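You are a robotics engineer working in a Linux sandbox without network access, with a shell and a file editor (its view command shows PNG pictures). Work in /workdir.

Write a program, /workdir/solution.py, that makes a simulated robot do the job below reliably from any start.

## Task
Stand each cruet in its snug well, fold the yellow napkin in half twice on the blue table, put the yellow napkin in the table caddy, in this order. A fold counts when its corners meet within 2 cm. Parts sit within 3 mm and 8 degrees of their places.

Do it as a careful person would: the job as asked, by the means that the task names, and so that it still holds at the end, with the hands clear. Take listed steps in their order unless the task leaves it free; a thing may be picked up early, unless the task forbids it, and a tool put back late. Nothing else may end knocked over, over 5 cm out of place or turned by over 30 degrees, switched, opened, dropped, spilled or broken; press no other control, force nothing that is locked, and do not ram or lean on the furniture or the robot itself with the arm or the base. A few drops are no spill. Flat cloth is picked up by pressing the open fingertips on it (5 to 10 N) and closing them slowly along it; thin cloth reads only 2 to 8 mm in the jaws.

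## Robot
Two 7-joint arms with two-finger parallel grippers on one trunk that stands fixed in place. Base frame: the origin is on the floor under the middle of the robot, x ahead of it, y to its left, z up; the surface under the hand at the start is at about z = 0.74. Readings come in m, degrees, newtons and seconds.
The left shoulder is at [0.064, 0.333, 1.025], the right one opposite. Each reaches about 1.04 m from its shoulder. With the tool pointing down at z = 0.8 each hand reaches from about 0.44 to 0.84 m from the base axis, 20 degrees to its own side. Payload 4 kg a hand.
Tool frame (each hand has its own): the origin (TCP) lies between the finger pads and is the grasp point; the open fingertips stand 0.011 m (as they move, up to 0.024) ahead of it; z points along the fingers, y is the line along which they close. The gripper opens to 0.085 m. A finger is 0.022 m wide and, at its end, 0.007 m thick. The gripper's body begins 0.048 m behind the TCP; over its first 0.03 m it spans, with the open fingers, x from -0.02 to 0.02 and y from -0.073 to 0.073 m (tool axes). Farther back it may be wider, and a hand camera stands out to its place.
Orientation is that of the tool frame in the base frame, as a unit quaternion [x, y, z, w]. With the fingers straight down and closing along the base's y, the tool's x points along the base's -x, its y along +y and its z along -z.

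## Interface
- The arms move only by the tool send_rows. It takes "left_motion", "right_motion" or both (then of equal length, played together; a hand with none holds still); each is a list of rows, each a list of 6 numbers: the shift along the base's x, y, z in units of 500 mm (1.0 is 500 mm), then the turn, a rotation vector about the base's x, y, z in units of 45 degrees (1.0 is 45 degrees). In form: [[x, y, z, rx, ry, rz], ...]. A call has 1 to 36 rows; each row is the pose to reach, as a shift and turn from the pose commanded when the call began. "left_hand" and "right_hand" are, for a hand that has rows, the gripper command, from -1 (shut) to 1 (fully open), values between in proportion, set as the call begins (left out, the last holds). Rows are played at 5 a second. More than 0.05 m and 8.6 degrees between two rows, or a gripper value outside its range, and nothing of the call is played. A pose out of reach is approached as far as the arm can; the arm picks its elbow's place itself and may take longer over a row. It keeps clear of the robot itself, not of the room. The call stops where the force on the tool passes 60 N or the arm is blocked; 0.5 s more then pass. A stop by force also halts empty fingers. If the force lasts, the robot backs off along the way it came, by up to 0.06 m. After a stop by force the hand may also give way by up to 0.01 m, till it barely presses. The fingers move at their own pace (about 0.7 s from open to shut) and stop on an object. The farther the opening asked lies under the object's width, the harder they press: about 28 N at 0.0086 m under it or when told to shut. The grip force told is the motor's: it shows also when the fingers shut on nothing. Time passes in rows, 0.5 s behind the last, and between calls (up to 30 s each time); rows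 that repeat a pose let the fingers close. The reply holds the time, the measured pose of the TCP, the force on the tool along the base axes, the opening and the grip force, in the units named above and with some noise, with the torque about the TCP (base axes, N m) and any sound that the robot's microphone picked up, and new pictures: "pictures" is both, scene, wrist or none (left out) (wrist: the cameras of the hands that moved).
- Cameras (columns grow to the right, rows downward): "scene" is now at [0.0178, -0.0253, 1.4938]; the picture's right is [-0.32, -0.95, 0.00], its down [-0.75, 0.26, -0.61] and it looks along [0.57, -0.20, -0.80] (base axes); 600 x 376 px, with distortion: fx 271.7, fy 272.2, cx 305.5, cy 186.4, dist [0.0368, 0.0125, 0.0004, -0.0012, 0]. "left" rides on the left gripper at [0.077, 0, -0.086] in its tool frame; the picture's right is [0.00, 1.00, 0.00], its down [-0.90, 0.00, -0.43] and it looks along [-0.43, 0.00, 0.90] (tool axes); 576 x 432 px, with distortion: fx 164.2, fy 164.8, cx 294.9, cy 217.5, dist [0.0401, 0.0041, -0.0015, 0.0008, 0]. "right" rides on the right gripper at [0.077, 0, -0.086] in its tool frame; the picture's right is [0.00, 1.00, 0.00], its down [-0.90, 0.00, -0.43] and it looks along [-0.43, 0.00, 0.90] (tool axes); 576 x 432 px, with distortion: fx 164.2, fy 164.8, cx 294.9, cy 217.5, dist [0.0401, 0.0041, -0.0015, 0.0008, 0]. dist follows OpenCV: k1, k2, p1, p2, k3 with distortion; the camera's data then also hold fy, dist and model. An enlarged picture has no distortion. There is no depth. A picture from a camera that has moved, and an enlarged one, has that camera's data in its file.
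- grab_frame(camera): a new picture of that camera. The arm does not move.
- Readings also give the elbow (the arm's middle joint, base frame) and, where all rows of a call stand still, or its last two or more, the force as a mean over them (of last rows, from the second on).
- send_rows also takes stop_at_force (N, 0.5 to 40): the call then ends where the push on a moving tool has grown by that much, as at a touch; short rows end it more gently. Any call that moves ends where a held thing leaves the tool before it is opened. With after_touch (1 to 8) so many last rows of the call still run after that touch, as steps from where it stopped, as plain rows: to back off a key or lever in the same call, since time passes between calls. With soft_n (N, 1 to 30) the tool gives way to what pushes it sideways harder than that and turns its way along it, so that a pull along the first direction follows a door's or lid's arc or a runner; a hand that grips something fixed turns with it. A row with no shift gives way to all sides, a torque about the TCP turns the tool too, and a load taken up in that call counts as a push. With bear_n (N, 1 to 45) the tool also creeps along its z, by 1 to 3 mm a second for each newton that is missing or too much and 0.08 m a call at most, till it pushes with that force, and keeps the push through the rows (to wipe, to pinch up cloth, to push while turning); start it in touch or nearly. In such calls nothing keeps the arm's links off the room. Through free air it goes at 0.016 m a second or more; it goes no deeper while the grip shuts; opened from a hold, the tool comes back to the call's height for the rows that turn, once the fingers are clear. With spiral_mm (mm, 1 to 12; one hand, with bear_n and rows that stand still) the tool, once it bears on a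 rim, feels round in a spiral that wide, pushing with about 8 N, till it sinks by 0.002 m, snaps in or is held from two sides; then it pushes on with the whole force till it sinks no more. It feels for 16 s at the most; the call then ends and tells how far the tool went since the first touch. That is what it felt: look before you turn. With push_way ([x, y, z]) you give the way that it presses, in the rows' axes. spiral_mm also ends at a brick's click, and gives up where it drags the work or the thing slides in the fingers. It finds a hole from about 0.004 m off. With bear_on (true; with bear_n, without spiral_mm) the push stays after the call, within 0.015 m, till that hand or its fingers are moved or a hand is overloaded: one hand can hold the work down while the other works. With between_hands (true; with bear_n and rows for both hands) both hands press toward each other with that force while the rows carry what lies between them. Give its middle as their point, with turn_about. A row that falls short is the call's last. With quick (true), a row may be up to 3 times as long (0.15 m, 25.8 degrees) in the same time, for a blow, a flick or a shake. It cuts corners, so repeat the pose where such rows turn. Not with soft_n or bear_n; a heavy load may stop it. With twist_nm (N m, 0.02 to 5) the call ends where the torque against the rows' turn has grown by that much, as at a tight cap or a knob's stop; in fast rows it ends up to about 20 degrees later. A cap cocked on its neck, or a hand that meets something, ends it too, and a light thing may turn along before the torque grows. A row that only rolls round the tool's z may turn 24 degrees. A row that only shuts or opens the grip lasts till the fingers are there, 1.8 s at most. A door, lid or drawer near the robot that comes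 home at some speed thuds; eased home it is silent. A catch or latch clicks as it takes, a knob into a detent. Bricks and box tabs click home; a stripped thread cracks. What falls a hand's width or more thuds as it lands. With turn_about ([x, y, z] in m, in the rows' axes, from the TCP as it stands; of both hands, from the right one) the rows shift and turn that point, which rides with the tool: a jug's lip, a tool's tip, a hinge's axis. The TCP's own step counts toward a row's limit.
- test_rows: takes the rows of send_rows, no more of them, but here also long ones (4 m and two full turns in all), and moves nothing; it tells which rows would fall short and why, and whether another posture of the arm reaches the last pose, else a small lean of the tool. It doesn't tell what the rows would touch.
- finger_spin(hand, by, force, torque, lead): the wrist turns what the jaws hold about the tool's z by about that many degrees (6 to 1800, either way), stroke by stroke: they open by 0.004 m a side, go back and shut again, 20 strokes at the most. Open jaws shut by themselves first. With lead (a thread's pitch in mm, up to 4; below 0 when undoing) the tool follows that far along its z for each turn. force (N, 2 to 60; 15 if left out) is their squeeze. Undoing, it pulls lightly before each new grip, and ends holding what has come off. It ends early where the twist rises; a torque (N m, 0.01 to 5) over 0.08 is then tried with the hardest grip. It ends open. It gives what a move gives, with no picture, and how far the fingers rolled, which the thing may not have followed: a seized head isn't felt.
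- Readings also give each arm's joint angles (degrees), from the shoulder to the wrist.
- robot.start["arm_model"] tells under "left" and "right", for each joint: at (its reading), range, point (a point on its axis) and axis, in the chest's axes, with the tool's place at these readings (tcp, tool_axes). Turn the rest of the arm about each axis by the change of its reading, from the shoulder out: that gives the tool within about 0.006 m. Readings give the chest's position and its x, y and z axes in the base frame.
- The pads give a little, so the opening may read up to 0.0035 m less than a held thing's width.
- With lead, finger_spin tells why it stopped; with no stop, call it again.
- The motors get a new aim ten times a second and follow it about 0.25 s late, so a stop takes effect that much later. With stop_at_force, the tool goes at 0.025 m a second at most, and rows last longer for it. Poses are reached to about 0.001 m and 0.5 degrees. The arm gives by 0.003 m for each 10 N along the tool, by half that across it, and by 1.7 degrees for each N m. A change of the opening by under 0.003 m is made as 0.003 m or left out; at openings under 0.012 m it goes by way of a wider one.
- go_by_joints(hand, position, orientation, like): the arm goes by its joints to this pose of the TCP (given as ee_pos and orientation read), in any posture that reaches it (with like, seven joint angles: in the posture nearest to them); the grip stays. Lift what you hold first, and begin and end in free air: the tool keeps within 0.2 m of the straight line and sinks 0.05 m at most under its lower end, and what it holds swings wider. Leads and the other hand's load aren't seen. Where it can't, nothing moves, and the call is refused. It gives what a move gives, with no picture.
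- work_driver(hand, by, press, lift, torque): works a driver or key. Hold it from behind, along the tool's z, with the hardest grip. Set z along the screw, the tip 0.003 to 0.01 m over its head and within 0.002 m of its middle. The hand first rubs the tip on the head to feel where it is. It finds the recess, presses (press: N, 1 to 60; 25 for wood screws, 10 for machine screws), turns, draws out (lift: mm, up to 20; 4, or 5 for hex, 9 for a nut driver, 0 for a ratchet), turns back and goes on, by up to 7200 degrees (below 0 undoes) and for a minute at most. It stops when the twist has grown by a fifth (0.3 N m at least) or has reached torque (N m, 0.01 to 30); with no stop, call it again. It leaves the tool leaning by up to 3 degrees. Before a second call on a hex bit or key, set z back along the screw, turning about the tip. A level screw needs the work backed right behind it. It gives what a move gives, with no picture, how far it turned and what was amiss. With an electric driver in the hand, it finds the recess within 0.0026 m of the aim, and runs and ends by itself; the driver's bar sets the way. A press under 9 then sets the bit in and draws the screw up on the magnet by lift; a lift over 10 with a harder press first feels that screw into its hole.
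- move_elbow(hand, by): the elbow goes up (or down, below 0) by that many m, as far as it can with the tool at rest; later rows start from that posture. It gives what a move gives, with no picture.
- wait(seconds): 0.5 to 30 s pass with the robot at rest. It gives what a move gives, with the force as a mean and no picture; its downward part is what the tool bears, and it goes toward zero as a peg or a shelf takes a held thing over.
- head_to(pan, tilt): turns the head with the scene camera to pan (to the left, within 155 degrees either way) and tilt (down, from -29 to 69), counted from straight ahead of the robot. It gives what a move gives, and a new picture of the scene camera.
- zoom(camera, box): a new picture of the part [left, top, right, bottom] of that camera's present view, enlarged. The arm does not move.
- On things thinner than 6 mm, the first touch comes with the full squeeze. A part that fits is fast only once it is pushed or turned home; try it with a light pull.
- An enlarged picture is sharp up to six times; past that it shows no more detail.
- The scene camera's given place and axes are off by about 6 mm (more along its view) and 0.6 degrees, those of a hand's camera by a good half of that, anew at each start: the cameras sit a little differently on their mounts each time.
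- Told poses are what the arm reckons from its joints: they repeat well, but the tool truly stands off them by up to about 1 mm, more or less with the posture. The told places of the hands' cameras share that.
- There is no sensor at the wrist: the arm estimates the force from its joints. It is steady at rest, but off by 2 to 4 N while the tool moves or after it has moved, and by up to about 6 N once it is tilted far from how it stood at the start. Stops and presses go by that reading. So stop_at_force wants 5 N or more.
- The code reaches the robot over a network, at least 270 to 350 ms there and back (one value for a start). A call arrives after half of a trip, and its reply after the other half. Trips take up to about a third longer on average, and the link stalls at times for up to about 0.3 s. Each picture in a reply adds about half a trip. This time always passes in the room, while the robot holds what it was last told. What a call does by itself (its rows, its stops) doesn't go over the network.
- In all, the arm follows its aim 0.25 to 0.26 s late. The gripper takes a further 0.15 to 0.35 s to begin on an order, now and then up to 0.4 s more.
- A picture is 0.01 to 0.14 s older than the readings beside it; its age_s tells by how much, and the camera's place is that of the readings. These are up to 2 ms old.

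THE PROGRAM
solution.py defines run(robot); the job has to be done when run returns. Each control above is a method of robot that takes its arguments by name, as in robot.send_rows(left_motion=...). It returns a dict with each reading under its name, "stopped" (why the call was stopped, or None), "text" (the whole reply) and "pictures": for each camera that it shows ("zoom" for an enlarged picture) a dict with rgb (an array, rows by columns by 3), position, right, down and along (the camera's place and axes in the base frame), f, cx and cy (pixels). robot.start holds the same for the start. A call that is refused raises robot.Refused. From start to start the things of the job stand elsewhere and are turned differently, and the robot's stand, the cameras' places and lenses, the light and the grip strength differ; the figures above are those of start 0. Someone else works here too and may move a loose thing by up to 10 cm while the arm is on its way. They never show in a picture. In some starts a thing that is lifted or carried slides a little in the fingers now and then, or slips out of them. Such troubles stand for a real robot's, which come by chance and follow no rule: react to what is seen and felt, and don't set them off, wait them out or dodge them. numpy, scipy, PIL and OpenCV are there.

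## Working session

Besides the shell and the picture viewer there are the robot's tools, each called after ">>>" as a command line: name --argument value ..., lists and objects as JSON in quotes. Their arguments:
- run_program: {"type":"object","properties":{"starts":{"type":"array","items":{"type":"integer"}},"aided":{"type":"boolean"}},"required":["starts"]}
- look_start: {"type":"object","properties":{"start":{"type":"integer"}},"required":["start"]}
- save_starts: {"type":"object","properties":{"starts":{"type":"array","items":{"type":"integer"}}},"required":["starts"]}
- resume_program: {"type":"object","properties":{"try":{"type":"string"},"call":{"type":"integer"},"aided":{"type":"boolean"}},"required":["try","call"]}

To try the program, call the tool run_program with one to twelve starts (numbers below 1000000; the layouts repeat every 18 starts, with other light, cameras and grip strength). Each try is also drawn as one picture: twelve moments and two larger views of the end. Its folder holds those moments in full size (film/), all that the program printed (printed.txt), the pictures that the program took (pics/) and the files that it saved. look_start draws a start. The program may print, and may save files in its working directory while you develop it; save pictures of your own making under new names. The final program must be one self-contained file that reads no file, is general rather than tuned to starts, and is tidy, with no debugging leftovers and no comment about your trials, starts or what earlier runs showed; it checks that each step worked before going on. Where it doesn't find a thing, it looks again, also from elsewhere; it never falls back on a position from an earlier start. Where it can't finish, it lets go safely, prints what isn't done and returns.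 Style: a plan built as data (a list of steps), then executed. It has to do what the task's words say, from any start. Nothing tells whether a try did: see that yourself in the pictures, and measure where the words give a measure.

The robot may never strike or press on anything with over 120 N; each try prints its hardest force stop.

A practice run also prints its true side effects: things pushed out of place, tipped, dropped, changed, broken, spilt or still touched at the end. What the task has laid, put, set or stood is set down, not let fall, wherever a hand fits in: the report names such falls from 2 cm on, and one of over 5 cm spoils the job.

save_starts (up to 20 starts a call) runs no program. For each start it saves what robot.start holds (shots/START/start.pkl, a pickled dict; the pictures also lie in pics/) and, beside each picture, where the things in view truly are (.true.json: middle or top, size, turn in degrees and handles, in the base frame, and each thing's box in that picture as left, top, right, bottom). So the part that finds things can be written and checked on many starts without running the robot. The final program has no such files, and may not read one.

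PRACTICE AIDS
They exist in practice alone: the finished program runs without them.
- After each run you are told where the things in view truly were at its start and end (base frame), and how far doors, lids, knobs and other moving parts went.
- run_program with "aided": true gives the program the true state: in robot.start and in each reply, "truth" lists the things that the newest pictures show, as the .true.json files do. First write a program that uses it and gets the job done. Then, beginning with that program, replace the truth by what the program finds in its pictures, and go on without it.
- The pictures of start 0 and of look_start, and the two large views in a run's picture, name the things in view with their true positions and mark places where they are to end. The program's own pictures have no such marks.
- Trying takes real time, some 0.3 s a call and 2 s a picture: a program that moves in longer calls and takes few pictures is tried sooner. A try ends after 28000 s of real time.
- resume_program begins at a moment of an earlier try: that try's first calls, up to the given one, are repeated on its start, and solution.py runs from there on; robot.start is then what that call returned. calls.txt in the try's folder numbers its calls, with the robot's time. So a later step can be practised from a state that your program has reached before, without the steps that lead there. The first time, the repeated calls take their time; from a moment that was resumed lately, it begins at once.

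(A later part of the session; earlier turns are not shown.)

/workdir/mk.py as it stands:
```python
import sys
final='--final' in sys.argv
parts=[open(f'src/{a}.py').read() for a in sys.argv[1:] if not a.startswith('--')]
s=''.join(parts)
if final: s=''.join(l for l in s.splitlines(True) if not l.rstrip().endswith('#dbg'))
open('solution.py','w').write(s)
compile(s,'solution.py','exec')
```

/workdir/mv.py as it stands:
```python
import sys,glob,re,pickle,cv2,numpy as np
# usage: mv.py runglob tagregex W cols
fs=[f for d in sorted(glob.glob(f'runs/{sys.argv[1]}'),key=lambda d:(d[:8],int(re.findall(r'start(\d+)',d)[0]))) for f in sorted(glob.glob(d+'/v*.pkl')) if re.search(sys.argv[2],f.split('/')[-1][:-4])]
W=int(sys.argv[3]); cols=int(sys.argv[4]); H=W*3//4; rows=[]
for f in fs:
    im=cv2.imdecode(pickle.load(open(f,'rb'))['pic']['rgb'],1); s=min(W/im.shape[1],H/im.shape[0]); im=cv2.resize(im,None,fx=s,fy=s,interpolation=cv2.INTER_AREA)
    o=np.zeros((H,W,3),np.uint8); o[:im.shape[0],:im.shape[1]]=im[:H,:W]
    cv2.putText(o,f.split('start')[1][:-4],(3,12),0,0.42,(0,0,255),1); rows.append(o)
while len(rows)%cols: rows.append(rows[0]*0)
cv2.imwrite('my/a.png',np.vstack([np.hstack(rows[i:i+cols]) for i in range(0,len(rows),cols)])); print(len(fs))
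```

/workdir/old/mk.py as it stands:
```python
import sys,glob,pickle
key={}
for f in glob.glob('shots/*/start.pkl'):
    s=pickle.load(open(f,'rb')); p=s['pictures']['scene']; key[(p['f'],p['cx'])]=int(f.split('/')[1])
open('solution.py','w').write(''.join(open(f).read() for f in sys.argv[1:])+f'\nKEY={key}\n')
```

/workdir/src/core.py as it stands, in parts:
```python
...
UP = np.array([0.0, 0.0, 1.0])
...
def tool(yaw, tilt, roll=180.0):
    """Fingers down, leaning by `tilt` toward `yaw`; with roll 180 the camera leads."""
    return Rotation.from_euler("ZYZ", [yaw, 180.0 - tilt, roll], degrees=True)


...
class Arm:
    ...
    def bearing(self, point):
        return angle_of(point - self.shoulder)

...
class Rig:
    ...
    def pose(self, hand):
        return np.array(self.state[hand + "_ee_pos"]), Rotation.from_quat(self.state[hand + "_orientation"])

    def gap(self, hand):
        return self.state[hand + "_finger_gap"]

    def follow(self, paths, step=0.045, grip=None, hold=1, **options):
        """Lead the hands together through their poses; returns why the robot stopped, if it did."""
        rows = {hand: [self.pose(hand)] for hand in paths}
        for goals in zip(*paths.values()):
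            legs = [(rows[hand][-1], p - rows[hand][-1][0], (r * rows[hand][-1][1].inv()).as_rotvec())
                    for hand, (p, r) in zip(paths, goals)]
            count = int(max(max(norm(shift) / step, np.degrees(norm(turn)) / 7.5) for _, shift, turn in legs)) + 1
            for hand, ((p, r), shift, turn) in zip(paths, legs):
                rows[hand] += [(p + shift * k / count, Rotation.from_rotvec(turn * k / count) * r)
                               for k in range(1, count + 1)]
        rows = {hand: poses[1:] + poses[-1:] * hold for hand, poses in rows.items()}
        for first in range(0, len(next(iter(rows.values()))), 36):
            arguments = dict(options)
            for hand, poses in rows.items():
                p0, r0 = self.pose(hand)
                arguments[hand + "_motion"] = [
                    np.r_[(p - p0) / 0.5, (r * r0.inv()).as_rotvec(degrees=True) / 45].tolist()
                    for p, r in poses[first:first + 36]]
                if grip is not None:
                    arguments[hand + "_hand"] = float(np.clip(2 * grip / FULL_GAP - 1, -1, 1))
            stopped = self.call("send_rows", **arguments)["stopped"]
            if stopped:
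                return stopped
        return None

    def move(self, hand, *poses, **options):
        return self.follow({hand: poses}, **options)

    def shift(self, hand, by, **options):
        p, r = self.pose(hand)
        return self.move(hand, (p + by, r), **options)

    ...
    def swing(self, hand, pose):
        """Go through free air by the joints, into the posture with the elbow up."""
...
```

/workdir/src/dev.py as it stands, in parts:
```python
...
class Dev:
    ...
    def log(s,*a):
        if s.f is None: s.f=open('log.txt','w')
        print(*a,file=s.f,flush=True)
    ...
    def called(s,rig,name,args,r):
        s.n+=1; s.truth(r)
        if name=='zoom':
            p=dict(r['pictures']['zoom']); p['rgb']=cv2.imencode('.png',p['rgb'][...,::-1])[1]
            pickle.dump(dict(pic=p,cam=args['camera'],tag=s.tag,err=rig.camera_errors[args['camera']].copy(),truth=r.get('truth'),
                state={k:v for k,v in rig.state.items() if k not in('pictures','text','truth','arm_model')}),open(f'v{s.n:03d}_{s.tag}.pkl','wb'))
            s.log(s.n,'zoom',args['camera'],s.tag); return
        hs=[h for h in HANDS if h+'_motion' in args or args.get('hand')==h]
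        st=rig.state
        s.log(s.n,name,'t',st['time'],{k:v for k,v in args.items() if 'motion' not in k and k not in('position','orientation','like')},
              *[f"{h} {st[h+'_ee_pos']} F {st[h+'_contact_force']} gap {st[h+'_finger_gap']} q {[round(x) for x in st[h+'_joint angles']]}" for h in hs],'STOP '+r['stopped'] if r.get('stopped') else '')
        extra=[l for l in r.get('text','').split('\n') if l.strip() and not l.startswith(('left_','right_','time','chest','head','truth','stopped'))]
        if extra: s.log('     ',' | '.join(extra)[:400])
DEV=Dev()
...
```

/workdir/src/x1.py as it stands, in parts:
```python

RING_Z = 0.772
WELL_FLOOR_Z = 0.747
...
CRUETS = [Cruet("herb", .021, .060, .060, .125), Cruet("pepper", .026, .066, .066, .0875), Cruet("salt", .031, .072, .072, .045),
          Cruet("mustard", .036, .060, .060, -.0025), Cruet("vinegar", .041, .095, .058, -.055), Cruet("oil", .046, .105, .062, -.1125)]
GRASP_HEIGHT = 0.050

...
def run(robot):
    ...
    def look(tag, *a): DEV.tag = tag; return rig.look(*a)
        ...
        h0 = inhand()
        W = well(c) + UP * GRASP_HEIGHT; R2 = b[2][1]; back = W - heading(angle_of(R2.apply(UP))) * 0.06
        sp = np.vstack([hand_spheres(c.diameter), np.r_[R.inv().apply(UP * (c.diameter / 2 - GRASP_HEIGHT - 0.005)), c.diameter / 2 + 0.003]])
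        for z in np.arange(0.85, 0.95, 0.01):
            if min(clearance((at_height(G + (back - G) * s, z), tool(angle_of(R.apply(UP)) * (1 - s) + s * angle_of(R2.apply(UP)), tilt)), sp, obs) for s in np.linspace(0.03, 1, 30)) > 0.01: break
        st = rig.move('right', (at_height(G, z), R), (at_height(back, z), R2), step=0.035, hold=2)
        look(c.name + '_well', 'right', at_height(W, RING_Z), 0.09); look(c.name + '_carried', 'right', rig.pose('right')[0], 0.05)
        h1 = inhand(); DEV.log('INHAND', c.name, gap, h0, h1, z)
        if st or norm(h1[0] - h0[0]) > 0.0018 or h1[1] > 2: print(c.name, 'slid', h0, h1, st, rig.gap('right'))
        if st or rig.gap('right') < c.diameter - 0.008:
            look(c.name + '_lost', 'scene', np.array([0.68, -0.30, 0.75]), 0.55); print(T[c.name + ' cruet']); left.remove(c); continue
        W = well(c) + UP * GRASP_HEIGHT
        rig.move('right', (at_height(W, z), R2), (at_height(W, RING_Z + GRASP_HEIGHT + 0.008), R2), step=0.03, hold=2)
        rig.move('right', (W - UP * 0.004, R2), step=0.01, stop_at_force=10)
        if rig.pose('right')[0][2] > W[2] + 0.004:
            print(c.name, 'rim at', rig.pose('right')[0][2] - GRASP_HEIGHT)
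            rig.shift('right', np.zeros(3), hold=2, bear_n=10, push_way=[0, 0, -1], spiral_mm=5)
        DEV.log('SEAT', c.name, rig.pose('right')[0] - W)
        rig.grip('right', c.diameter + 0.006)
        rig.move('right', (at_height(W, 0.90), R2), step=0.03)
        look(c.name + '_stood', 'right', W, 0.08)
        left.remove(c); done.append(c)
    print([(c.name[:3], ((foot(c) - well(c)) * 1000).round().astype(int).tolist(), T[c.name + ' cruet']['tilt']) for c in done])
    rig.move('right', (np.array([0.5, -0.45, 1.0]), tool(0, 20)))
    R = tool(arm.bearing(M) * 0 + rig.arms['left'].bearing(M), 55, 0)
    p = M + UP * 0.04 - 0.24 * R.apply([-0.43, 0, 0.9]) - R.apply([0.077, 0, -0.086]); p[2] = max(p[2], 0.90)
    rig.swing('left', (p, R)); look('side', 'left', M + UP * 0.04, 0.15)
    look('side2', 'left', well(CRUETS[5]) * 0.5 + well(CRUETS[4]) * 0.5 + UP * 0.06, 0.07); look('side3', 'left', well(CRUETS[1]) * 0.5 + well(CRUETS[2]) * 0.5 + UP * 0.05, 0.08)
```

View /workdir/my/a.png

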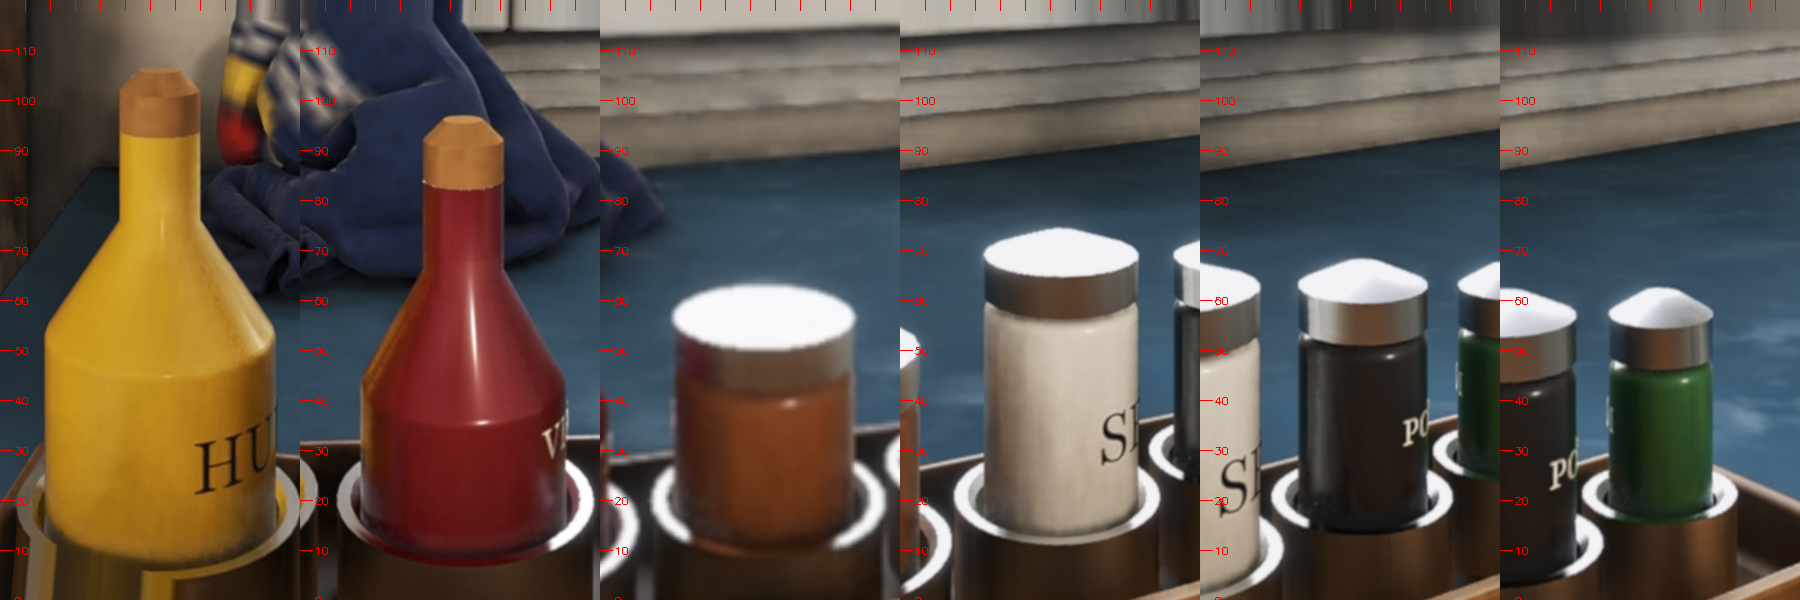

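```bash
cd /workdir; python - <<'EOF'
s=open('src/x1.py').read()
s=s.replace("RING_Z = 0.772","RING_Z = 0.767").replace("GRASP_HEIGHT = 0.050","GRASP_HEIGHT = 0.048")
for a,b in [(".125)",".1225)"),(".0875)",".085)"),(".045)",".0425)"),("-.0025)","-.005)"),(".058, -.055)",".043, -.0575)"),(".062, -.1125)",".053, -.115)")]: s=s.replace(a,b)
s=s[:s.index("    R = tool(arm.bearing(M) * 0")]+"    rig.swing('right', (np.array([0.33, -0.72, 1.08]), tool(-50, 0))); look('endtable', 'scene', np.array([0.68, -0.30, 0.75]), 0.55); look('endwells', 'scene', M, 0.16)\n"
s=s.replace("    rig.move('right', (np.array([0.5, -0.45, 1.0]), tool(0, 20)))\n","    rig.shift('right', UP * 0.08)\n")
s=s.replace("print(c.name, 'rim at', rig.pose('right')[0][2] - GRASP_HEIGHT)","DEV.log(c.name, 'rim at', rig.pose('right')[0][2] - GRASP_HEIGHT)")
s=s.replace("print(c.name, 'slid', h0, h1, st, rig.gap('right'))","print(c.name, 'slid', ((h1[0] - h0[0]) * 1000).round().tolist(), h1[1], st, rig.gap('right'))")
s=s.replace("    print([(c.name[:3]","    DEV.log([(c.name[:3]")
open('src/x1.py','w').write(s)
s=open('src/dev.py').read()
s=s.replace("('left_','right_','time'","('left','right','time'")
open('src/dev.py','w').write(s)
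EOF
python mk.py core dev x1
```

```text
(no output)
```

>>> run_program --starts '[19,20,21,23,24,26,27,28,29,31,33,35]' --aided true

```text
start 19: the program ran to its end; ended at 282 s after 116 calls; force stops 0; side effects: none; picture: runs/013_start19/film.png
truly, at the start (base frame, m): table caddy middle [0.687, 0.049, 0.753], turned 0.0 degrees; oil cruet middle [0.696, -0.572, 0.798], turned -94.0 degrees; vinegar cruet middle [0.69, -0.652, 0.793], turned -94.0 degrees; mustard cruet middle [0.616, -0.566, 0.776], turned -94.0 degrees; salt cruet middle [0.643, -0.622, 0.782], turned -2.0 degrees; pepper cruet middle [0.538, -0.601, 0.779], turned -118.0 degrees; herb cruet middle [0.567, -0.671, 0.776], turned 74.0 degrees; yellow napkin middle [0.655, -0.335, 0.749], its own corners [[0.786, -0.189, 0.741], [0.643, -0.189, 0.741], [0.507, -0.478, 0.741], [0.68, -0.474, 0.741]], 47% lying open; blue table top [0.813, -0.26, 0.74], turned -90.0 degrees; table caddy top [0.687, 0.015, 0.747], turned 0.0 degrees; cork tray middle [0.613, -0.606, 0.747], turned -94.0 degrees
truly, at the end (base frame, m): table caddy middle [0.684, 0.044, 0.753], turned 0.0 degrees; oil cruet middle [0.569, 0.159, 0.799], turned -50.0 degrees; vinegar cruet middle [0.626, 0.158, 0.794], turned -17.0 degrees; mustard cruet middle [0.679, 0.158, 0.777], turned -53.0 degrees; salt cruet middle [0.726, 0.16, 0.783], turned 51.0 degrees; pepper cruet middle [0.768, 0.159, 0.78], turned -82.0 degrees; herb cruet middle [0.806, 0.16, 0.777], turned 141.0 degrees; yellow napkin middle [0.655, -0.335, 0.749], its own corners [[0.786, -0.189, 0.741], [0.643, -0.189, 0.741], [0.507, -0.478, 0.741], [0.68, -0.474, 0.741]], 47% lying open; blue table top [0.813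, -0.26, 0.74], turned -90.0 degrees; table caddy top [0.684, 0.011, 0.747], turned 0.0 degrees
truly, parts that move: right buffet top drawer slides from 0 (shut) to 290 (open) mm: 0 at the start, 0 to 0 on the way, 0 at the end

start 20: the program ran to its end; ended at 307 s after 115 calls; force stops 0; side effects: none; picture: runs/013_start20/film.png
truly, at the start (base frame, m): table caddy middle [0.612, -0.044, 0.753], turned -88.0 degrees; oil cruet middle [0.665, -0.692, 0.798], turned -123.0 degrees; vinegar cruet middle [0.677, -0.759, 0.793], turned -2.0 degrees; mustard cruet middle [0.578, -0.67, 0.776], turned -90.0 degrees; salt cruet middle [0.429, -0.674, 0.776], turned -113.0 degrees; pepper cruet middle [0.487, -0.761, 0.779], turned -2.0 degrees; herb cruet middle [0.598, -0.734, 0.776], turned -51.0 degrees; yellow napkin middle [0.559, -0.447, 0.749], its own corners [[0.651, -0.273, 0.741], [0.508, -0.31, 0.741], [0.45, -0.62, 0.741], [0.617, -0.576, 0.741]], 47% lying open; blue table top [0.763, -0.36, 0.74], turned -90.0 degrees; table caddy top [0.579, -0.045, 0.747], turned -88.0 degrees; cork tray middle [0.578, -0.71, 0.747], turned -90.0 degrees
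truly, at the end (base frame, m): table caddy middle [0.606, -0.043, 0.753], turned -88.0 degrees; oil cruet middle [0.716, 0.076, 0.799], turned -31.0 degrees; vinegar cruet middle [0.719, 0.019, 0.794], turned 127.0 degrees; mustard cruet middle [0.72, -0.034, 0.777], turned 27.0 degrees; salt cruet middle [0.722, -0.08, 0.783], turned 24.0 degrees; pepper cruet middle [0.724, -0.123, 0.78], turned 132.0 degrees; herb cruet middle [0.725, -0.16, 0.777], turned 7.0 degrees; yellow napkin middle [0.559, -0.447, 0.749], its own corners [[0.651, -0.273, 0.741], [0.508, -0.31, 0.741], [0.45, -0.62, 0.741], [0.617, -0.576, 0.741]], 47% lying open; blue table top [0.763, -0.36, 0.74], turned -90.0 degrees; table caddy top [0.572, -0.045, 0.747], turned -88.0 degrees; cork tray middle [0.578, -0.71, 0.747], turned -90.0 degrees; vitamin tablet middle [0.728, 0.502, 0.907], turned -180.0 degrees; vitamin tablet middle [0.74, 0.481, 0.907], turned -180.0 degrees; tablet dish middle [0.74, 0.495, 0.91], turned -180.0 degrees
truly, parts that move: radio tuning knob turns from 0 (shut) to 270 (open) degrees: 0 at the start, 0 to 0 on the way, 0 at the end; radio volume knob turns from 0 (shut) to 270 (open) degrees: 0 at the start, 0 to 0 on the way, 0 at the end
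herb slid [-1.0, -1.0, -1.0] 0 None 0.0203
pepper slid [-1.0, 0.0, -2.0] 0 None 0.0255
salt slid [-1.0, 1.0, -13.0] 1 None 0.0307
vinegar slid [-2.0, 1.0, -6.0] 1 None 0.0403

start 21: the program ran to its end; ended at 293 s after 118 calls; force stops 0; side effects: none; picture: runs/013_start21/film.png
truly, at the start (base frame, m): table caddy middle [0.658, -0.036, 0.753], turned 12.0 degrees; oil cruet middle [0.679, -0.676, 0.798], turned -97.0 degrees; vinegar cruet middle [0.659, -0.766, 0.793], turned -76.0 degrees; mustard cruet middle [0.6, -0.666, 0.776], turned -97.0 degrees; salt cruet middle [0.505, -0.65, 0.782], turned -77.0 degrees; pepper cruet middle [0.628, -0.609, 0.773], turned 49.0 degrees; herb cruet middle [0.511, -0.736, 0.776], turned -97.0 degrees; yellow napkin middle [0.602, -0.414, 0.749], its own corners [[0.707, -0.247, 0.741], [0.564, -0.273, 0.741], [0.477, -0.578, 0.741], [0.649, -0.547, 0.741]], 47% lying open; blue table top [0.763, -0.36, 0.74], turned -90.0 degrees; table caddy top [0.665, -0.068, 0.747], turned 12.0 degrees; cork tray middle [0.595, -0.706, 0.747], turned -97.0 degrees
truly, at the end (base frame, m): table caddy middle [0.658, -0.036, 0.753], turned 12.0 degrees; oil cruet middle [0.521, 0.051, 0.799], turned -25.0 degrees; vinegar cruet middle [0.576, 0.063, 0.794], turned -23.0 degrees; mustard cruet middle [0.628, 0.074, 0.777], turned -38.0 degrees; salt cruet middle [0.674, 0.085, 0.783], turned -20.0 degrees; pepper cruet middle [0.716, 0.094, 0.78], turned 107.0 degrees; herb cruet middle [0.752, 0.102, 0.777], turned -23.0 degrees; yellow napkin middle [0.602, -0.414, 0.749], its own corners [[0.707, -0.247, 0.741], [0.564, -0.273, 0.741], [0.477, -0.578, 0.741], [0.649, -0.547, 0.741]],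 47% lying open; blue table top [0.763, -0.36, 0.74], turned -90.0 degrees; table caddy top [0.665, -0.068, 0.747], turned 12.0 degrees; cork tray middle [0.595, -0.706, 0.747], turned -97.0 degrees; vitamin tablet middle [0.728, 0.502, 0.907], turned 180.0 degrees; vitamin tablet middle [0.74, 0.481, 0.907], turned 180.0 degrees; tablet dish middle [0.74, 0.495, 0.91], turned 180.0 degrees
truly, parts that move: radio tuning knob turns from 0 (shut) to 270 (open) degrees: 0 at the start, 0 to 0 on the way, 0 at the end; radio volume knob turns from 0 (shut) to 270 (open) degrees: 0 at the start, 0 to 0 on the way, 0 at the end; right buffet top drawer slides from 0 (shut) to 290 (open) mm: 0 at the start, 0 to 0 on the way, 0 at the end
salt slid [-0.0, -0.0, -3.0] 0 None 0.0304
mustard slid [1.0, -1.0, -5.0] 1 None 0.0352

start 23: the program ran to its end; ended at 261 s after 113 calls; force stops 0; side effects: none; picture: runs/013_start23/film.png
truly, at the start (base frame, m): table caddy middle [0.631, -0.041, 0.753], turned -88.0 degrees; oil cruet middle [0.674, -0.697, 0.798], turned 51.0 degrees; vinegar cruet middle [0.662, -0.781, 0.793], turned 142.0 degrees; mustard cruet middle [0.603, -0.684, 0.776], turned -93.0 degrees; salt cruet middle [0.581, -0.783, 0.782], turned -155.0 degrees; pepper cruet middle [0.553, -0.702, 0.779], turned 148.0 degrees; herb cruet middle [0.485, -0.76, 0.776], turned -151.0 degrees; yellow napkin middle [0.559, -0.442, 0.749], its own corners [[0.68, -0.286, 0.741], [0.531, -0.298, 0.741], [0.422, -0.596, 0.741], [0.593, -0.578, 0.741]], 48% lying open; blue table top [0.763, -0.36, 0.74], turned -90.0 degrees; table caddy top [0.597, -0.042, 0.747], turned -88.0 degrees; cork tray middle [0.601, -0.724, 0.747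], turned -93.0 degrees
truly, at the end (base frame, m): table caddy middle [0.631, -0.041, 0.753], turned -88.0 degrees; oil cruet middle [0.741, 0.078, 0.799], turned 142.0 degrees; vinegar cruet middle [0.744, 0.021, 0.794], turned -122.0 degrees; mustard cruet middle [0.745, -0.032, 0.777], turned 23.0 degrees; salt cruet middle [0.747, -0.079, 0.783], turned -25.0 degrees; pepper cruet middle [0.748, -0.122, 0.78], turned -128.0 degrees; herb cruet middle [0.75, -0.159, 0.777], turned -92.0 degrees; yellow napkin middle [0.559, -0.442, 0.749], its own corners [[0.68, -0.286, 0.741], [0.531, -0.298, 0.741], [0.422, -0.596, 0.741], [0.593, -0.578, 0.741]], 48% lying open; blue table top [0.763, -0.36, 0.74], turned -90.0 degrees; table caddy top [0.597, -0.042, 0.747], turned -88.0 degrees; vitamin tablet middle [0.728, 0.502, 0.907], turned 180.0 degrees; cork tray middle [0.601, -0.724, 0.747], turned -93.0 degrees; vitamin tablet middle [0.74, 0.481, 0.907], turned 180.0 degrees; tablet dish middle [0.74, 0.495, 0.91], turned 180.0 degrees
truly, parts that move: radio tuning knob turns from 0 (shut) to 270 (open) degrees: 0 at the start, 0 to 0 on the way, 0 at the end; radio volume knob turns from 0 (shut) to 270 (open) degrees: 0 at the start, 0 to 0 on the way, 0 at the end
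vinegar slid [-1.0, -1.0, -1.0] 0 None 0.0403

start 24: the program ran to its end; ended at 266 s after 114 calls; force stops 0; side effects: none; picture: runs/013_start24/film.png
truly, at the start (base frame, m): table caddy middle [0.659, 0.04, 0.753], turned -177.0 degrees; oil cruet middle [0.708, -0.57, 0.798], turned -90.0 degrees; vinegar cruet middle [0.681, -0.665, 0.793], turned 90.0 degrees; mustard cruet middle [0.521, -0.594, 0.776], turned 151.0 degrees; salt cruet middle [0.64, -0.588, 0.782], turned 1.0 degrees; pepper cruet middle [0.576, -0.597, 0.779], turned -14.0 degrees; herb cruet middle [0.614, -0.671, 0.776], turned -133.0 degrees; yellow napkin middle [0.652, -0.314, 0.749], its own corners [[0.757, -0.147, 0.741], [0.614, -0.173, 0.741], [0.527, -0.478, 0.741], [0.699, -0.447, 0.741]], 47% lying open; blue table top [0.813, -0.26, 0.74], turned -90.0 degrees; table caddy top [0.657, 0.074, 0.747], turned -177.0 degrees; cork tray middle [0.628, -0.61, 0.747], turned -90.0 degrees
truly, at the end (base frame, m): table caddy middle [0.657, 0.034, 0.753], turned -177.0 degrees; oil cruet middle [0.779, -0.073, 0.799], turned -36.0 degrees; vinegar cruet middle [0.721, -0.077, 0.794], turned 129.0 degrees; mustard cruet middle [0.669, -0.08, 0.777], turned -176.0 degrees; salt cruet middle [0.621, -0.084, 0.783], turned 30.0 degrees; pepper cruet middle [0.579, -0.087, 0.78], turned -1.0 degrees; herb cruet middle [0.542, -0.087, 0.777], turned -71.0 degrees; yellow napkin middle [0.652, -0.314, 0.749], its own corners [[0.757, -0.147, 0.741], [0.614, -0.173, 0.741], [0.527, -0.478, 0.741], [0.699, -0.447, 0.741]], 47% lying open; blue table top [0.813, -0.26, 0.74], turned -90.0 degrees; table caddy top [0.655, 0.067, 0.747], turned -177.0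 degrees
herb slid [0.0, 0.0, -3.0] 0 None 0.0204
pepper slid [-1.0, 0.0, -14.0] 1 None 0.0252

start 26: the program ran to its end; ended at 295 s after 116 calls; force stops 0; side effects: none; picture: runs/013_start26/film.png
truly, at the start (base frame, m): table caddy middle [0.663, 0.056, 0.753], turned -89.0 degrees; oil cruet middle [0.712, -0.573, 0.798], turned -18.0 degrees; vinegar cruet middle [0.655, -0.641, 0.793], turned -103.0 degrees; mustard cruet middle [0.616, -0.579, 0.776], turned 133.0 degrees; salt cruet middle [0.51, -0.562, 0.782], turned -61.0 degrees; pepper cruet middle [0.521, -0.606, 0.779], turned -160.0 degrees; herb cruet middle [0.562, -0.647, 0.776], turned -74.0 degrees; yellow napkin middle [0.64, -0.369, 0.753], its own corners [[0.714, -0.186, 0.741], [0.578, -0.238, 0.741], [0.584, -0.543, 0.747], [0.73, -0.485, 0.755]], 43% lying open; blue table top [0.813, -0.26, 0.74], turned -90.0 degrees; table caddy top [0.629, 0.055, 0.747], turned -89.0 degrees; cork tray middle [0.628, -0.587, 0.747], turned -74.0 degrees
truly, at the end (base frame, m): table caddy middle [0.662, 0.052, 0.753], turned -90.0 degrees; oil cruet middle [0.777, 0.169, 0.799], turned 15.0 degrees; vinegar cruet middle [0.777, 0.11, 0.794], turned -33.0 degrees; mustard cruet middle [0.778, 0.058, 0.777], turned -123.0 degrees; salt cruet middle [0.776, 0.01, 0.783], turned 19.0 degrees; pepper cruet middle [0.777, -0.031, 0.78], turned -28.0 degrees; herb cruet middle [0.777, -0.07, 0.777], turned -20.0 degrees; yellow napkin middle [0.64, -0.369, 0.753], its own corners [[0.714, -0.186, 0.741], [0.578, -0.238, 0.741], [0.584, -0.543, 0.747], [0.73, -0.486, 0.755]], 43% lying open; blue table top [0.813, -0.26, 0.74], turned -90.0 degrees; table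 caddy top [0.629, 0.053, 0.747], turned -90.0 degrees
truly, parts that move: right buffet top drawer slides from 0 (shut) to 290 (open) mm: 0 at the start, 0 to 0 on the way, 0 at the end
herb slid [-0.0, -1.0, -5.0] 0 None 0.0205
salt slid [0.0, -0.0, -2.0] 1 None 0.0305
oil slid [0.0, -0.0, -3.0] 0 None 0.0452

start 27: the program ran to its end; ended at 262 s after 114 calls; force stops 0; side effects: none; picture: runs/013_start27/film.png
truly, at the start (base frame, m): table caddy middle [0.667, 0.086, 0.753], turned -92.0 degrees; oil cruet middle [0.65, -0.57, 0.798], turned -36.0 degrees; vinegar cruet middle [0.737, -0.649, 0.793], turned -171.0 degrees; mustard cruet middle [0.55, -0.606, 0.776], turned 7.0 degrees; salt cruet middle [0.532, -0.554, 0.782], turned -77.0 degrees; pepper cruet middle [0.485, -0.603, 0.773], turned -162.0 degrees; herb cruet middle [0.648, -0.65, 0.776], turned 21.0 degrees; yellow napkin middle [0.704, -0.313, 0.75], its own corners [[0.841, -0.172, 0.741], [0.701, -0.168, 0.741], [0.552, -0.451, 0.741], [0.723, -0.453, 0.741]], 46% lying open; blue table top [0.813, -0.26, 0.74], turned -90.0 degrees; table caddy top [0.634, 0.087, 0.747], turned -92.0 degrees; cork tray middle [0.644, -0.611, 0.747], turned -87.0 degrees
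truly, at the end (base frame, m): table caddy middle [0.669, 0.086, 0.753], turned -92.0 degrees; oil cruet middle [0.787, 0.198, 0.799], turned -5.0 degrees; vinegar cruet middle [0.785, 0.14, 0.794], turned -115.0 degrees; mustard cruet middle [0.785, 0.087, 0.777], turned 119.0 degrees; salt cruet middle [0.782, 0.04, 0.783], turned 3.0 degrees; pepper cruet middle [0.78, -0.002, 0.78], turned -56.0 degrees; herb cruet middle [0.778, -0.04, 0.777], turned 53.0 degrees; yellow napkin middle [0.704, -0.313, 0.75], its own corners [[0.841, -0.172, 0.741], [0.701, -0.168, 0.741], [0.552, -0.451, 0.741], [0.723, -0.453, 0.741]], 46% lying open; blue table top [0.813, -0.26, 0.74], turned -90.0 degrees; table caddy top [0.635, 0.087, 0.747], turned -92.0 degrees
truly, parts that move: right buffet top drawer slides from 0 (shut) to 290 (open) mm: 0 at the start, 0 to 0 on the way, 0 at the end
oil slid [-2.0, 1.0, 0.0] 1 None 0.0451

start 28: the program ran to its end; ended at 281 s after 114 calls; force stops 0; side effects: none; picture: runs/013_start28/film.png
truly, at the start (base frame, m): table caddy middle [0.622, -0.005, 0.753], turned -94.0 degrees; oil cruet middle [0.727, -0.587, 0.798], turned 83.0 degrees; vinegar cruet middle [0.711, -0.664, 0.793], turned -89.0 degrees; mustard cruet middle [0.645, -0.617, 0.776], turned 98.0 degrees; salt cruet middle [0.644, -0.681, 0.782], turned -34.0 degrees; pepper cruet middle [0.55, -0.586, 0.779], turned -89.0 degrees; herb cruet middle [0.489, -0.598, 0.77], turned -150.0 degrees; yellow napkin middle [0.616, -0.415, 0.751], its own corners [[0.705, -0.239, 0.742], [0.566, -0.279, 0.741], [0.564, -0.583, 0.75], [0.684, -0.545, 0.748]], 44% lying open; blue table top [0.813, -0.31, 0.74], turned -90.0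 degrees; table caddy top [0.588, -0.003, 0.747], turned -94.0 degrees; cork tray middle [0.631, -0.625, 0.747], turned -89.0 degrees
truly, at the end (base frame, m): table caddy middle [0.648, -0.007, 0.753], turned -94.0 degrees; oil cruet middle [0.771, 0.101, 0.799], turned 155.0 degrees; vinegar cruet middle [0.768, 0.043, 0.794], turned -3.0 degrees; mustard cruet middle [0.763, -0.011, 0.777], turned -152.0 degrees; salt cruet middle [0.76, -0.058, 0.783], turned 28.0 degrees; pepper cruet middle [0.756, -0.1, 0.78], turned 15.0 degrees; herb cruet middle [0.753, -0.138, 0.777], turned -103.0 degrees; yellow napkin middle [0.616, -0.415, 0.751], its own corners [[0.705, -0.239, 0.742], [0.566, -0.279, 0.741], [0.559, -0.581, 0.747], [0.684, -0.545, 0.748]], 44% lying open; blue table top [0.813, -0.31, 0.74], turned -90.0 degrees; table caddy top [0.615, -0.005, 0.747], turned -94.0 degrees
truly, parts that move: radio tuning knob turns from 0 (shut) to 270 (open) degrees: 0 at the start, 0 to 0 on the way, 0 at the end; radio volume knob turns from 0 (shut) to 270 (open) degrees: 0 at the start, 0 to 0 on the way, 0 at the end
vinegar slid [1.0, -1.0, -5.0] 1 None 0.04

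start 29: the program ran to its end; ended at 249 s after 110 calls; force stops 0; side effects: none; picture: runs/013_start29/film.png
truly, at the start (base frame, m): table caddy middle [0.618, -0.042, 0.753], turned -177.0 degrees; oil cruet middle [0.68, -0.695, 0.798], turned -93.0 degrees; vinegar cruet middle [0.658, -0.792, 0.793], turned -32.0 degrees; mustard cruet middle [0.575, -0.707, 0.776], turned 85.0 degrees; salt cruet middle [0.574, -0.759, 0.782], turned 64.0 degrees; pepper cruet middle [0.499, -0.668, 0.779], turned -146.0 degrees; herb cruet middle [0.481, -0.79, 0.776], turned 4.0 degrees; yellow napkin middle [0.602, -0.414, 0.749], its own corners [[0.707, -0.247, 0.741], [0.564, -0.273, 0.741], [0.477, -0.578, 0.741], [0.649, -0.547, 0.741]], 47% lying open; blue table top [0.763, -0.36, 0.74], turned -90.0 degrees; table caddy top [0.617, -0.009, 0.747], turned -177.0 degrees; cork tray middle [0.598, -0.73, 0.747], turned -93.0 degrees
truly, at the end (base frame, m): table caddy middle [0.618, -0.043, 0.753], turned -178.0 degrees; oil cruet middle [0.738, -0.153, 0.799], turned -27.0 degrees; vinegar cruet middle [0.681, -0.154, 0.794], turned 14.0 degrees; mustard cruet middle [0.629, -0.157, 0.777], turned 135.0 degrees; salt cruet middle [0.574, -0.759, 0.782], turned 64.0 degrees; pepper cruet middle [0.538, -0.161, 0.78], turned -113.0 degrees; herb cruet middle [0.501, -0.162, 0.777], turned 70.0 degrees; yellow napkin middle [0.602, -0.414, 0.749], its own corners [[0.707, -0.247, 0.741], [0.564, -0.273, 0.741], [0.477, -0.578, 0.741], [0.649, -0.547, 0.741]], 47% lying open; blue table top [0.763, -0.36, 0.74], turned -90.0 degrees; table caddy top [0.616, -0.009, 0.747], turned -178.0 degrees; cork tray middle [0.598, -0.73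, 0.747], turned -93.0 degrees; vitamin tablet middle [0.728, 0.502, 0.907], turned 180.0 degrees; tablet dish middle [0.74, 0.495, 0.91], turned 180.0 degrees
salt slid [-9.0, 5.0, 1.0] 0 None 0.0
{'name': 'salt cruet', 'centre': [0.574, -0.759, 0.782], 'size': [0.031, 0.031, 0.072], 'yaw': 64.0, 'tilt': 0, 'foot_top_z': [0.746, 0.818]}
mustard slid [0.0, -0.0, -3.0] 0 None 0.0352
vinegar slid [-0.0, 0.0, -2.0] 0 None 0.0404
oil slid [-0.0, 0.0, -6.0] 0 None 0.0451

start 31: the program ran to its end; ended at 277 s after 112 calls; force stops 0; side effects: none; picture: runs/013_start31/film.png
truly, at the start (base frame, m): table caddy middle [0.68, 0.06, 0.753], turned -176.0 degrees; oil cruet middle [0.71, -0.559, 0.798], turned 120.0 degrees; vinegar cruet middle [0.723, -0.652, 0.793], turned -74.0 degrees; mustard cruet middle [0.645, -0.597, 0.776], turned 153.0 degrees; salt cruet middle [0.618, -0.677, 0.782], turned 63.0 degrees; pepper cruet middle [0.539, -0.689, 0.779], turned -7.0 degrees; herb cruet middle [0.536, -0.56, 0.77], turned -141.0 degrees; yellow napkin middle [0.666, -0.368, 0.749], its own corners [[0.773, -0.203, 0.741], [0.632, -0.226, 0.741], [0.539, -0.53, 0.741], [0.71, -0.503, 0.741]], 47% lying open; blue table top [0.813, -0.26, 0.74], turned -90.0 degrees; table caddy top [0.677, 0.094, 0.747], turned -176.0 degrees
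truly, at the end (base frame, m): table caddy middle [0.674, 0.049, 0.753], turned -176.0 degrees; oil cruet middle [0.718, -0.553, 0.798], turned 118.0 degrees; vinegar cruet middle [0.739, -0.062, 0.794], turned -29.0 degrees; mustard cruet middle [0.688, -0.064, 0.777], turned -179.0 degrees; salt cruet middle [0.64, -0.068, 0.783], turned 104.0 degrees; pepper cruet middle [0.598, -0.072, 0.78], turned 33.0 degrees; herb cruet middle [0.561, -0.073, 0.777], turned -90.0 degrees; yellow napkin middle [0.666, -0.368, 0.749], its own corners [[0.773, -0.203, 0.741], [0.632, -0.226, 0.741], [0.539, -0.53, 0.741], [0.71, -0.503, 0.741]], 47% lying open; blue table top [0.813, -0.26, 0.74], turned -90.0 degrees; table caddy top [0.672, 0.083, 0.747], turned -176.0 degrees
pepper slid [1.0, -0.0, -5.0] 0 None 0.0256
salt slid [1.0, -0.0, -5.0] 1 None 0.0304
oil slid [8.0, -2.0, -115.0] 0 stopped in row 5 (right hand): the held thing left the tool; the commanded pose is now the measured one 0.0221
{'name': 'oil cruet', 'centre': [0.718, -0.553, 0.798], 'size': [0.046, 0.046, 0.105], 'yaw': 118.0, 'tilt': 0, 'foot_top_z': [0.746, 0.851]}

start 33: the program ran to its end; ended at 303 s after 117 calls; force stops 0; side effects: none; picture: runs/013_start33/film.png
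truly, at the start (base frame, m): table caddy middle [0.616, 0.079, 0.753], turned 82.0 degrees; oil cruet middle [0.708, -0.57, 0.798], turned -90.0 degrees; vinegar cruet middle [0.723, -0.654, 0.793], turned -103.0 degrees; mustard cruet middle [0.628, -0.57, 0.776], turned -90.0 degrees; salt cruet middle [0.628, -0.65, 0.782], turned -90.0 degrees; pepper cruet middle [0.582, -0.668, 0.779], turned -164.0 degrees; herb cruet middle [0.729, -0.512, 0.77], turned -23.0 degrees; yellow napkin middle [0.652, -0.314, 0.749], its own corners [[0.757, -0.147, 0.741], [0.614, -0.173, 0.741], [0.527, -0.478, 0.741], [0.699, -0.447, 0.741]], 47% lying open; blue table top [0.813, -0.26, 0.74], turned -90.0 degrees; table caddy top [0.649, 0.075, 0.747], turned 82.0 degrees; cork tray middle [0.628, -0.61, 0.747], turned -90.0 degrees
truly, at the end (base frame, m): table caddy middle [0.611, 0.072, 0.753], turned 84.0 degrees; oil cruet middle [0.485, -0.031, 0.799], turned -14.0 degrees; vinegar cruet middle [0.491, 0.026, 0.794], turned 4.0 degrees; mustard cruet middle [0.497, 0.079, 0.777], turned 10.0 degrees; salt cruet middle [0.502, 0.126, 0.783], turned 25.0 degrees; pepper cruet middle [0.506, 0.169, 0.78], turned -91.0 degrees; herb cruet middle [0.511, 0.205, 0.777], turned 115.0 degrees; yellow napkin middle [0.652, -0.314, 0.749], its own corners [[0.757, -0.147, 0.741], [0.614, -0.173, 0.741], [0.527, -0.478, 0.741], [0.699, -0.447, 0.741]], 47% lying open; blue table top [0.813, -0.26, 0.74], turned -90.0 degrees; table caddy top [0.644, 0.068, 0.747], turned 84.0 degrees

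start 35: the program ran to its end; ended at 268 s after 113 calls; force stops 0; side effects: none; picture: runs/013_start35/film.png
truly, at the start (base frame, m): table caddy middle [0.618, -0.039, 0.753], turned -88.0 degrees; oil cruet middle [0.644, -0.66, 0.798], turned 138.0 degrees; vinegar cruet middle [0.633, -0.754, 0.793], turned -94.0 degrees; mustard cruet middle [0.559, -0.649, 0.776], turned 108.0 degrees; salt cruet middle [0.561, -0.745, 0.782], turned -131.0 degrees; pepper cruet middle [0.508, -0.721, 0.779], turned -143.0 degrees; herb cruet middle [0.453, -0.772, 0.776], turned -128.0 degrees; yellow napkin middle [0.604, -0.452, 0.749], its own corners [[0.685, -0.273, 0.742], [0.538, -0.323, 0.741], [0.554, -0.621, 0.741], [0.671, -0.573, 0.741]], 46% lying open; blue table top [0.763, -0.36, 0.74], turned -90.0 degrees; table caddy top [0.585, -0.04, 0.747], turned -88.0 degrees; cork tray middle [0.555, -0.709, 0.747], turned -94.0 degrees
truly, at the end (base frame, m): table caddy middle [0.62, -0.039, 0.753], turned -88.0 degrees; oil cruet middle [0.73, 0.08, 0.799], turned -130.0 degrees; vinegar cruet middle [0.733, 0.022, 0.794], turned 10.0 degrees; mustard cruet middle [0.735, -0.03, 0.777], turned -136.0 degrees; salt cruet middle [0.736, -0.077, 0.783], turned -1.0 degrees; pepper cruet middle [0.737, -0.12, 0.78], turned -15.0 degrees; herb cruet middle [0.738, -0.157, 0.777], turned -65.0 degrees; yellow napkin middle [0.604, -0.452, 0.749], its own corners [[0.685, -0.273, 0.742], [0.538, -0.323, 0.741], [0.554, -0.621, 0.741], [0.671, -0.573, 0.741]], 46% lying open; blue table top [0.763, -0.36, 0.74], turned -90.0 degrees; table caddy top [0.586, -0.04, 0.747], turned -88.0 degrees; cork tray middle [0.555, -0.709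, 0.747], turned -94.0 degrees; tablet dish middle [0.74, 0.495, 0.91], turned 180.0 degrees
truly, parts that move: right buffet top drawer slides from 0 (shut) to 290 (open) mm: 0 at the start, 0 to 0 on the way, 0 at the end
```

```bash
cd /workdir; cat > lg.py <<'EOF'
import sys,re,glob
# lg.py run pattern before after
L=open(glob.glob(f'runs/{sys.argv[1]}/log.txt')[0]).read().split('\n')
b,a=int(sys.argv[3]),int(sys.argv[4]); last=-1
for i,l in enumerate(L):
    if re.search(sys.argv[2],l):
        for j in range(max(i-b,last+1),min(len(L),i+a+1)):
            s=L[j].replace('send_rows ','').replace("'",'').replace('right_hand','rh').replace('left_hand','lh').replace('stopped in row','row').replace('the force on the tool changed by as much as was asked','force')
            s=re.sub(r'(\d\.\d{4})\d+',r'\1',s); s=re.sub(r'; the commanded pose.*','',s)
            if len(sys.argv)<6: s=re.sub(r' q \[[^\]]*\]','',s)
            print(s[:210]); last=j
EOF
python lg.py 013_start29 'salt_hover' 2 9 q; python lg.py 013_start31 'oil_hover' 2 9; python lg.py 013_start28 'INHAND' 0 5 | grep -v zoom | cut -c1-170; grep -c 'rim at' runs/013*/log.txt | tr '\n' ' '; python mv.py '013_start[23][91]' 'salt_(near|held|carried)|oil_(near|held|carried)' 300 6
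```

```text
PLAN salt 25 0.0159 0.0091
50 t 131.9 {rh: 1.0} right [0.5665, -0.6099, 0.8985] F [-2.0, -1.0, -2.0] gap 0.0852 q [19, 85, 115, 94, 95, -90, -175] 
51 zoom right salt_hover
52 t 134.1 {rh: 0.0588} right [0.567, -0.6108, 0.8982] F [-1.1, -1.5, -1.7] gap 0.0451 q [18, 87, 117, 94, 93, -92, -176] 
53 zoom right salt_near
54 t 135.9 {stop_at_force: 10} right [0.5659, -0.6179, 0.8921] F [-2.0, -0.8, -1.3] gap 0.0451 q [16, 90, 121, 94, 89, -96, -175] 
55 t 138.1 {rh: -1.0} right [0.566, -0.6177, 0.8922] F [-1.7, -0.8, -1.3] gap 0.0 q [16, 90, 121, 94, 89, -96, -175] 
56 zoom right salt_held
57 t 139.7 {} right [0.5652, -0.6273, 0.8916] F [-1.6, -1.4, -2.3] gap 0.0 q [17, 86, 115, 93, 93, -90, -175] 
58 zoom right salt_well
59 zoom right salt_carried
INHAND salt 0.0 (array([ 0.137 , -0.0356, -0.1102]), 0) (array([ 0.1284, -0.0305, -0.1096]), 0) 0.88
PLAN oil 25 0.4012 0.0073
98 t 250.8 {rh: 1.0} right [0.672, -0.5469, 0.8998] F [0.5, -0.6, 2.7] gap 0.0852 
99 zoom right oil_hover
100 t 252.9 {rh: 0.4117} right [0.7102, -0.5578, 0.8786] F [-0.4, -4.5, 1.1] gap 0.0604 
101 zoom right oil_near
102 t 257.9 {stop_at_force: 10} right [0.7097, -0.5602, 0.794] F [-0.4, -2.0, 1.6] gap 0.0604 
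103 t 260.1 {rh: -1.0} right [0.7098, -0.5599, 0.7945] F [-0.5, -1.9, 1.6] gap 0.0456 
104 zoom right oil_held
105 t 262.5 {} right [0.7107, -0.5487, 0.9096] F [0.1, -1.6, 2.1] gap 0.0221 STOP row 5 (right hand): the held thing left the tool
106 zoom right oil_well
107 zoom right oil_carried
INHAND oil 0.0456 (array([ 0.0002, -0.    ,  0.0035]), 0) (array([ 0.0083, -0.0019, -0.1116]), 0) 0.91
INHAND herb 0.0204 (array([-0.0002, -0.0002, -0.0177]), 0) (array([-0.001 ,  0.0002, -0.0178]), 0) 0.85
30 t 98.7 {} right [0.7552, -0.1319, 0.8231] F [-1.6, -0.7, 0.0] gap 0.0204 
31 t 101.0 {stop_at_force: 10} right [0.7565, -0.1307, 0.7947] F [-0.8, 0.9, 6.1] gap 0.0204 
SEAT herb [ 0.0011  0.0006 -0.0003]
32 t 103.2 {rh: -0.3647} right [0.7565, -0.1307, 0.7947] F [-0.2, -0.3, 1.6] gap 0.0278 
33 t 105.0 {} right [0.7543, -0.1321, 0.8962] F [-0.4, 0.8, 0.2] gap 0.0278 
INHAND pepper 0.0255 (array([-0.0002, -0.0001, -0.0148]), 0) (array([ 0.0003,  0.0004, -0.0146]), 0) 0.87
45 t 125.1 {} right [0.7569, -0.0942, 0.8228] F [0.3, 0.4, 0.4] gap 0.0255 
46 t 127.4 {stop_at_force: 10} right [0.7578, -0.0932, 0.7945] F [-1.1, 0.2, 4.4] gap 0.0255 
SEAT pepper [ 0.0004  0.0006 -0.0005]
47 t 129.7 {rh: -0.2470} right [0.7577, -0.0932, 0.7946] F [-0.5, 0.6, 0.5] gap 0.0326 
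48 t 131.6 {} right [0.7578, -0.0943, 0.8969] F [-0.1, 1.1, 0.1] gap 0.0326 
INHAND salt 0.0307 (array([-0.0002, -0.0002, -0.0119]), 0) (array([ 0.0004, -0.0001, -0.0117]), 1) 0.88
60 t 153.2 {} right [0.7597, -0.0515, 0.8234] F [-1.1, -1.0, -0.1] gap 0.0307 
61 t 155.5 {stop_at_force: 10} right [0.7602, -0.0513, 0.7946] F [-2.1, 0.3, 5.4] gap 0.0307 
SEAT salt [ 0.0006  0.0001 -0.0004]
62 t 157.8 {rh: -0.1294} right [0.7602, -0.0513, 0.7947] F [-0.3, 1.0, 0.5] gap 0.0374 
63 t 159.7 {} right [0.759, -0.0519, 0.8959] F [-0.9, 1.1, 0.7] gap 0.0374 
INHAND mustard 0.0355 (array([-0.0001, -0.0004, -0.0184]), 0) (array([ 0.0001,  0.    , -0.0185]), 0) 0.89
75 t 181.4 {} right [0.7623, -0.0039, 0.8227] F [-0.5, -0.1, -0.6] gap 0.0355 
76 t 183.8 {stop_at_force: 10} right [0.7629, -0.0032, 0.7956] F [2.8, 2.8, 5.0] gap 0.0355 
SEAT mustard [0.0008 0.0008 0.0006]
77 t 185.6 {rh: -0.0117} right [0.7627, -0.0032, 0.7954] F [0.5, 1.1, 0.8] gap 0.0425 
78 t 187.5 {} right [0.7611, -0.0049, 0.896] F [0.4, 0.1, 0.7] gap 0.0425 
INHAND vinegar 0.0403 (array([-0.0002, -0.    , -0.0012]), 0) (array([ 0.0005, -0.0006, -0.0058]), 1) 0.92
90 t 211.1 {} right [0.7654, 0.0484, 0.824] F [-1.0, -0.1, -1.6] gap 0.04 
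91 t 213.5 {stop_at_force: 10} right [0.7651, 0.0488, 0.8007] F [-1.4, -0.5, 1.1] gap 0.04 STOP row 5 (right hand): force
vinegar rim at 0.7526
92 t 231.0 {bear_n: 10, push_way: [0, 0, -1], spiral_mm: 5} right [0.7679, 0.0441, 0.8009] F [-9.1, -8.9, 9.3] gap 0.04 
      the right tool went since the first touch: [0.0025, -0.0049, 0.0002]
INHAND oil 0.0455 (array([0.0003, 0.    , 0.0039]), 0) (array([ 0.0007, -0.0004,  0.0048]), 1) 0.9
106 t 258.9 {} right [0.7702, 0.0991, 0.8224] F [0.1, -0.4, -1.8] gap 0.0455 
107 t 261.2 {stop_at_force: 10} right [0.7704, 0.1003, 0.795] F [0.6, -0.1, 3.3] gap 0.0455 
SEAT oil [0.0007 0.0005 0.    ]
108 t 263.8 {rh: 0.2235} right [0.7704, 0.1003, 0.795] F [0.8, 1.4, -0.1] gap 0.0514 
109 t 265.7 {} right [0.7694, 0.0999, 0.8967] F [-2.0, -0.9, 0.3] gap 0.0522 
runs/013_start19/log.txt:3 runs/013_start20/log.txt:2 runs/013_start21/log.txt:5 runs/013_start23/log.txt:0 runs/013_start24/log.txt:1 runs/013_start26/log.txt:3 runs/013_start27/log.txt:1 runs/013_start28/log.txt:1 runs/013_start29/log.txt:1 runs/013_start31/log.txt:3 runs/013_start33/log.txt:4 runs/013_start35/log.txt:0 18
```

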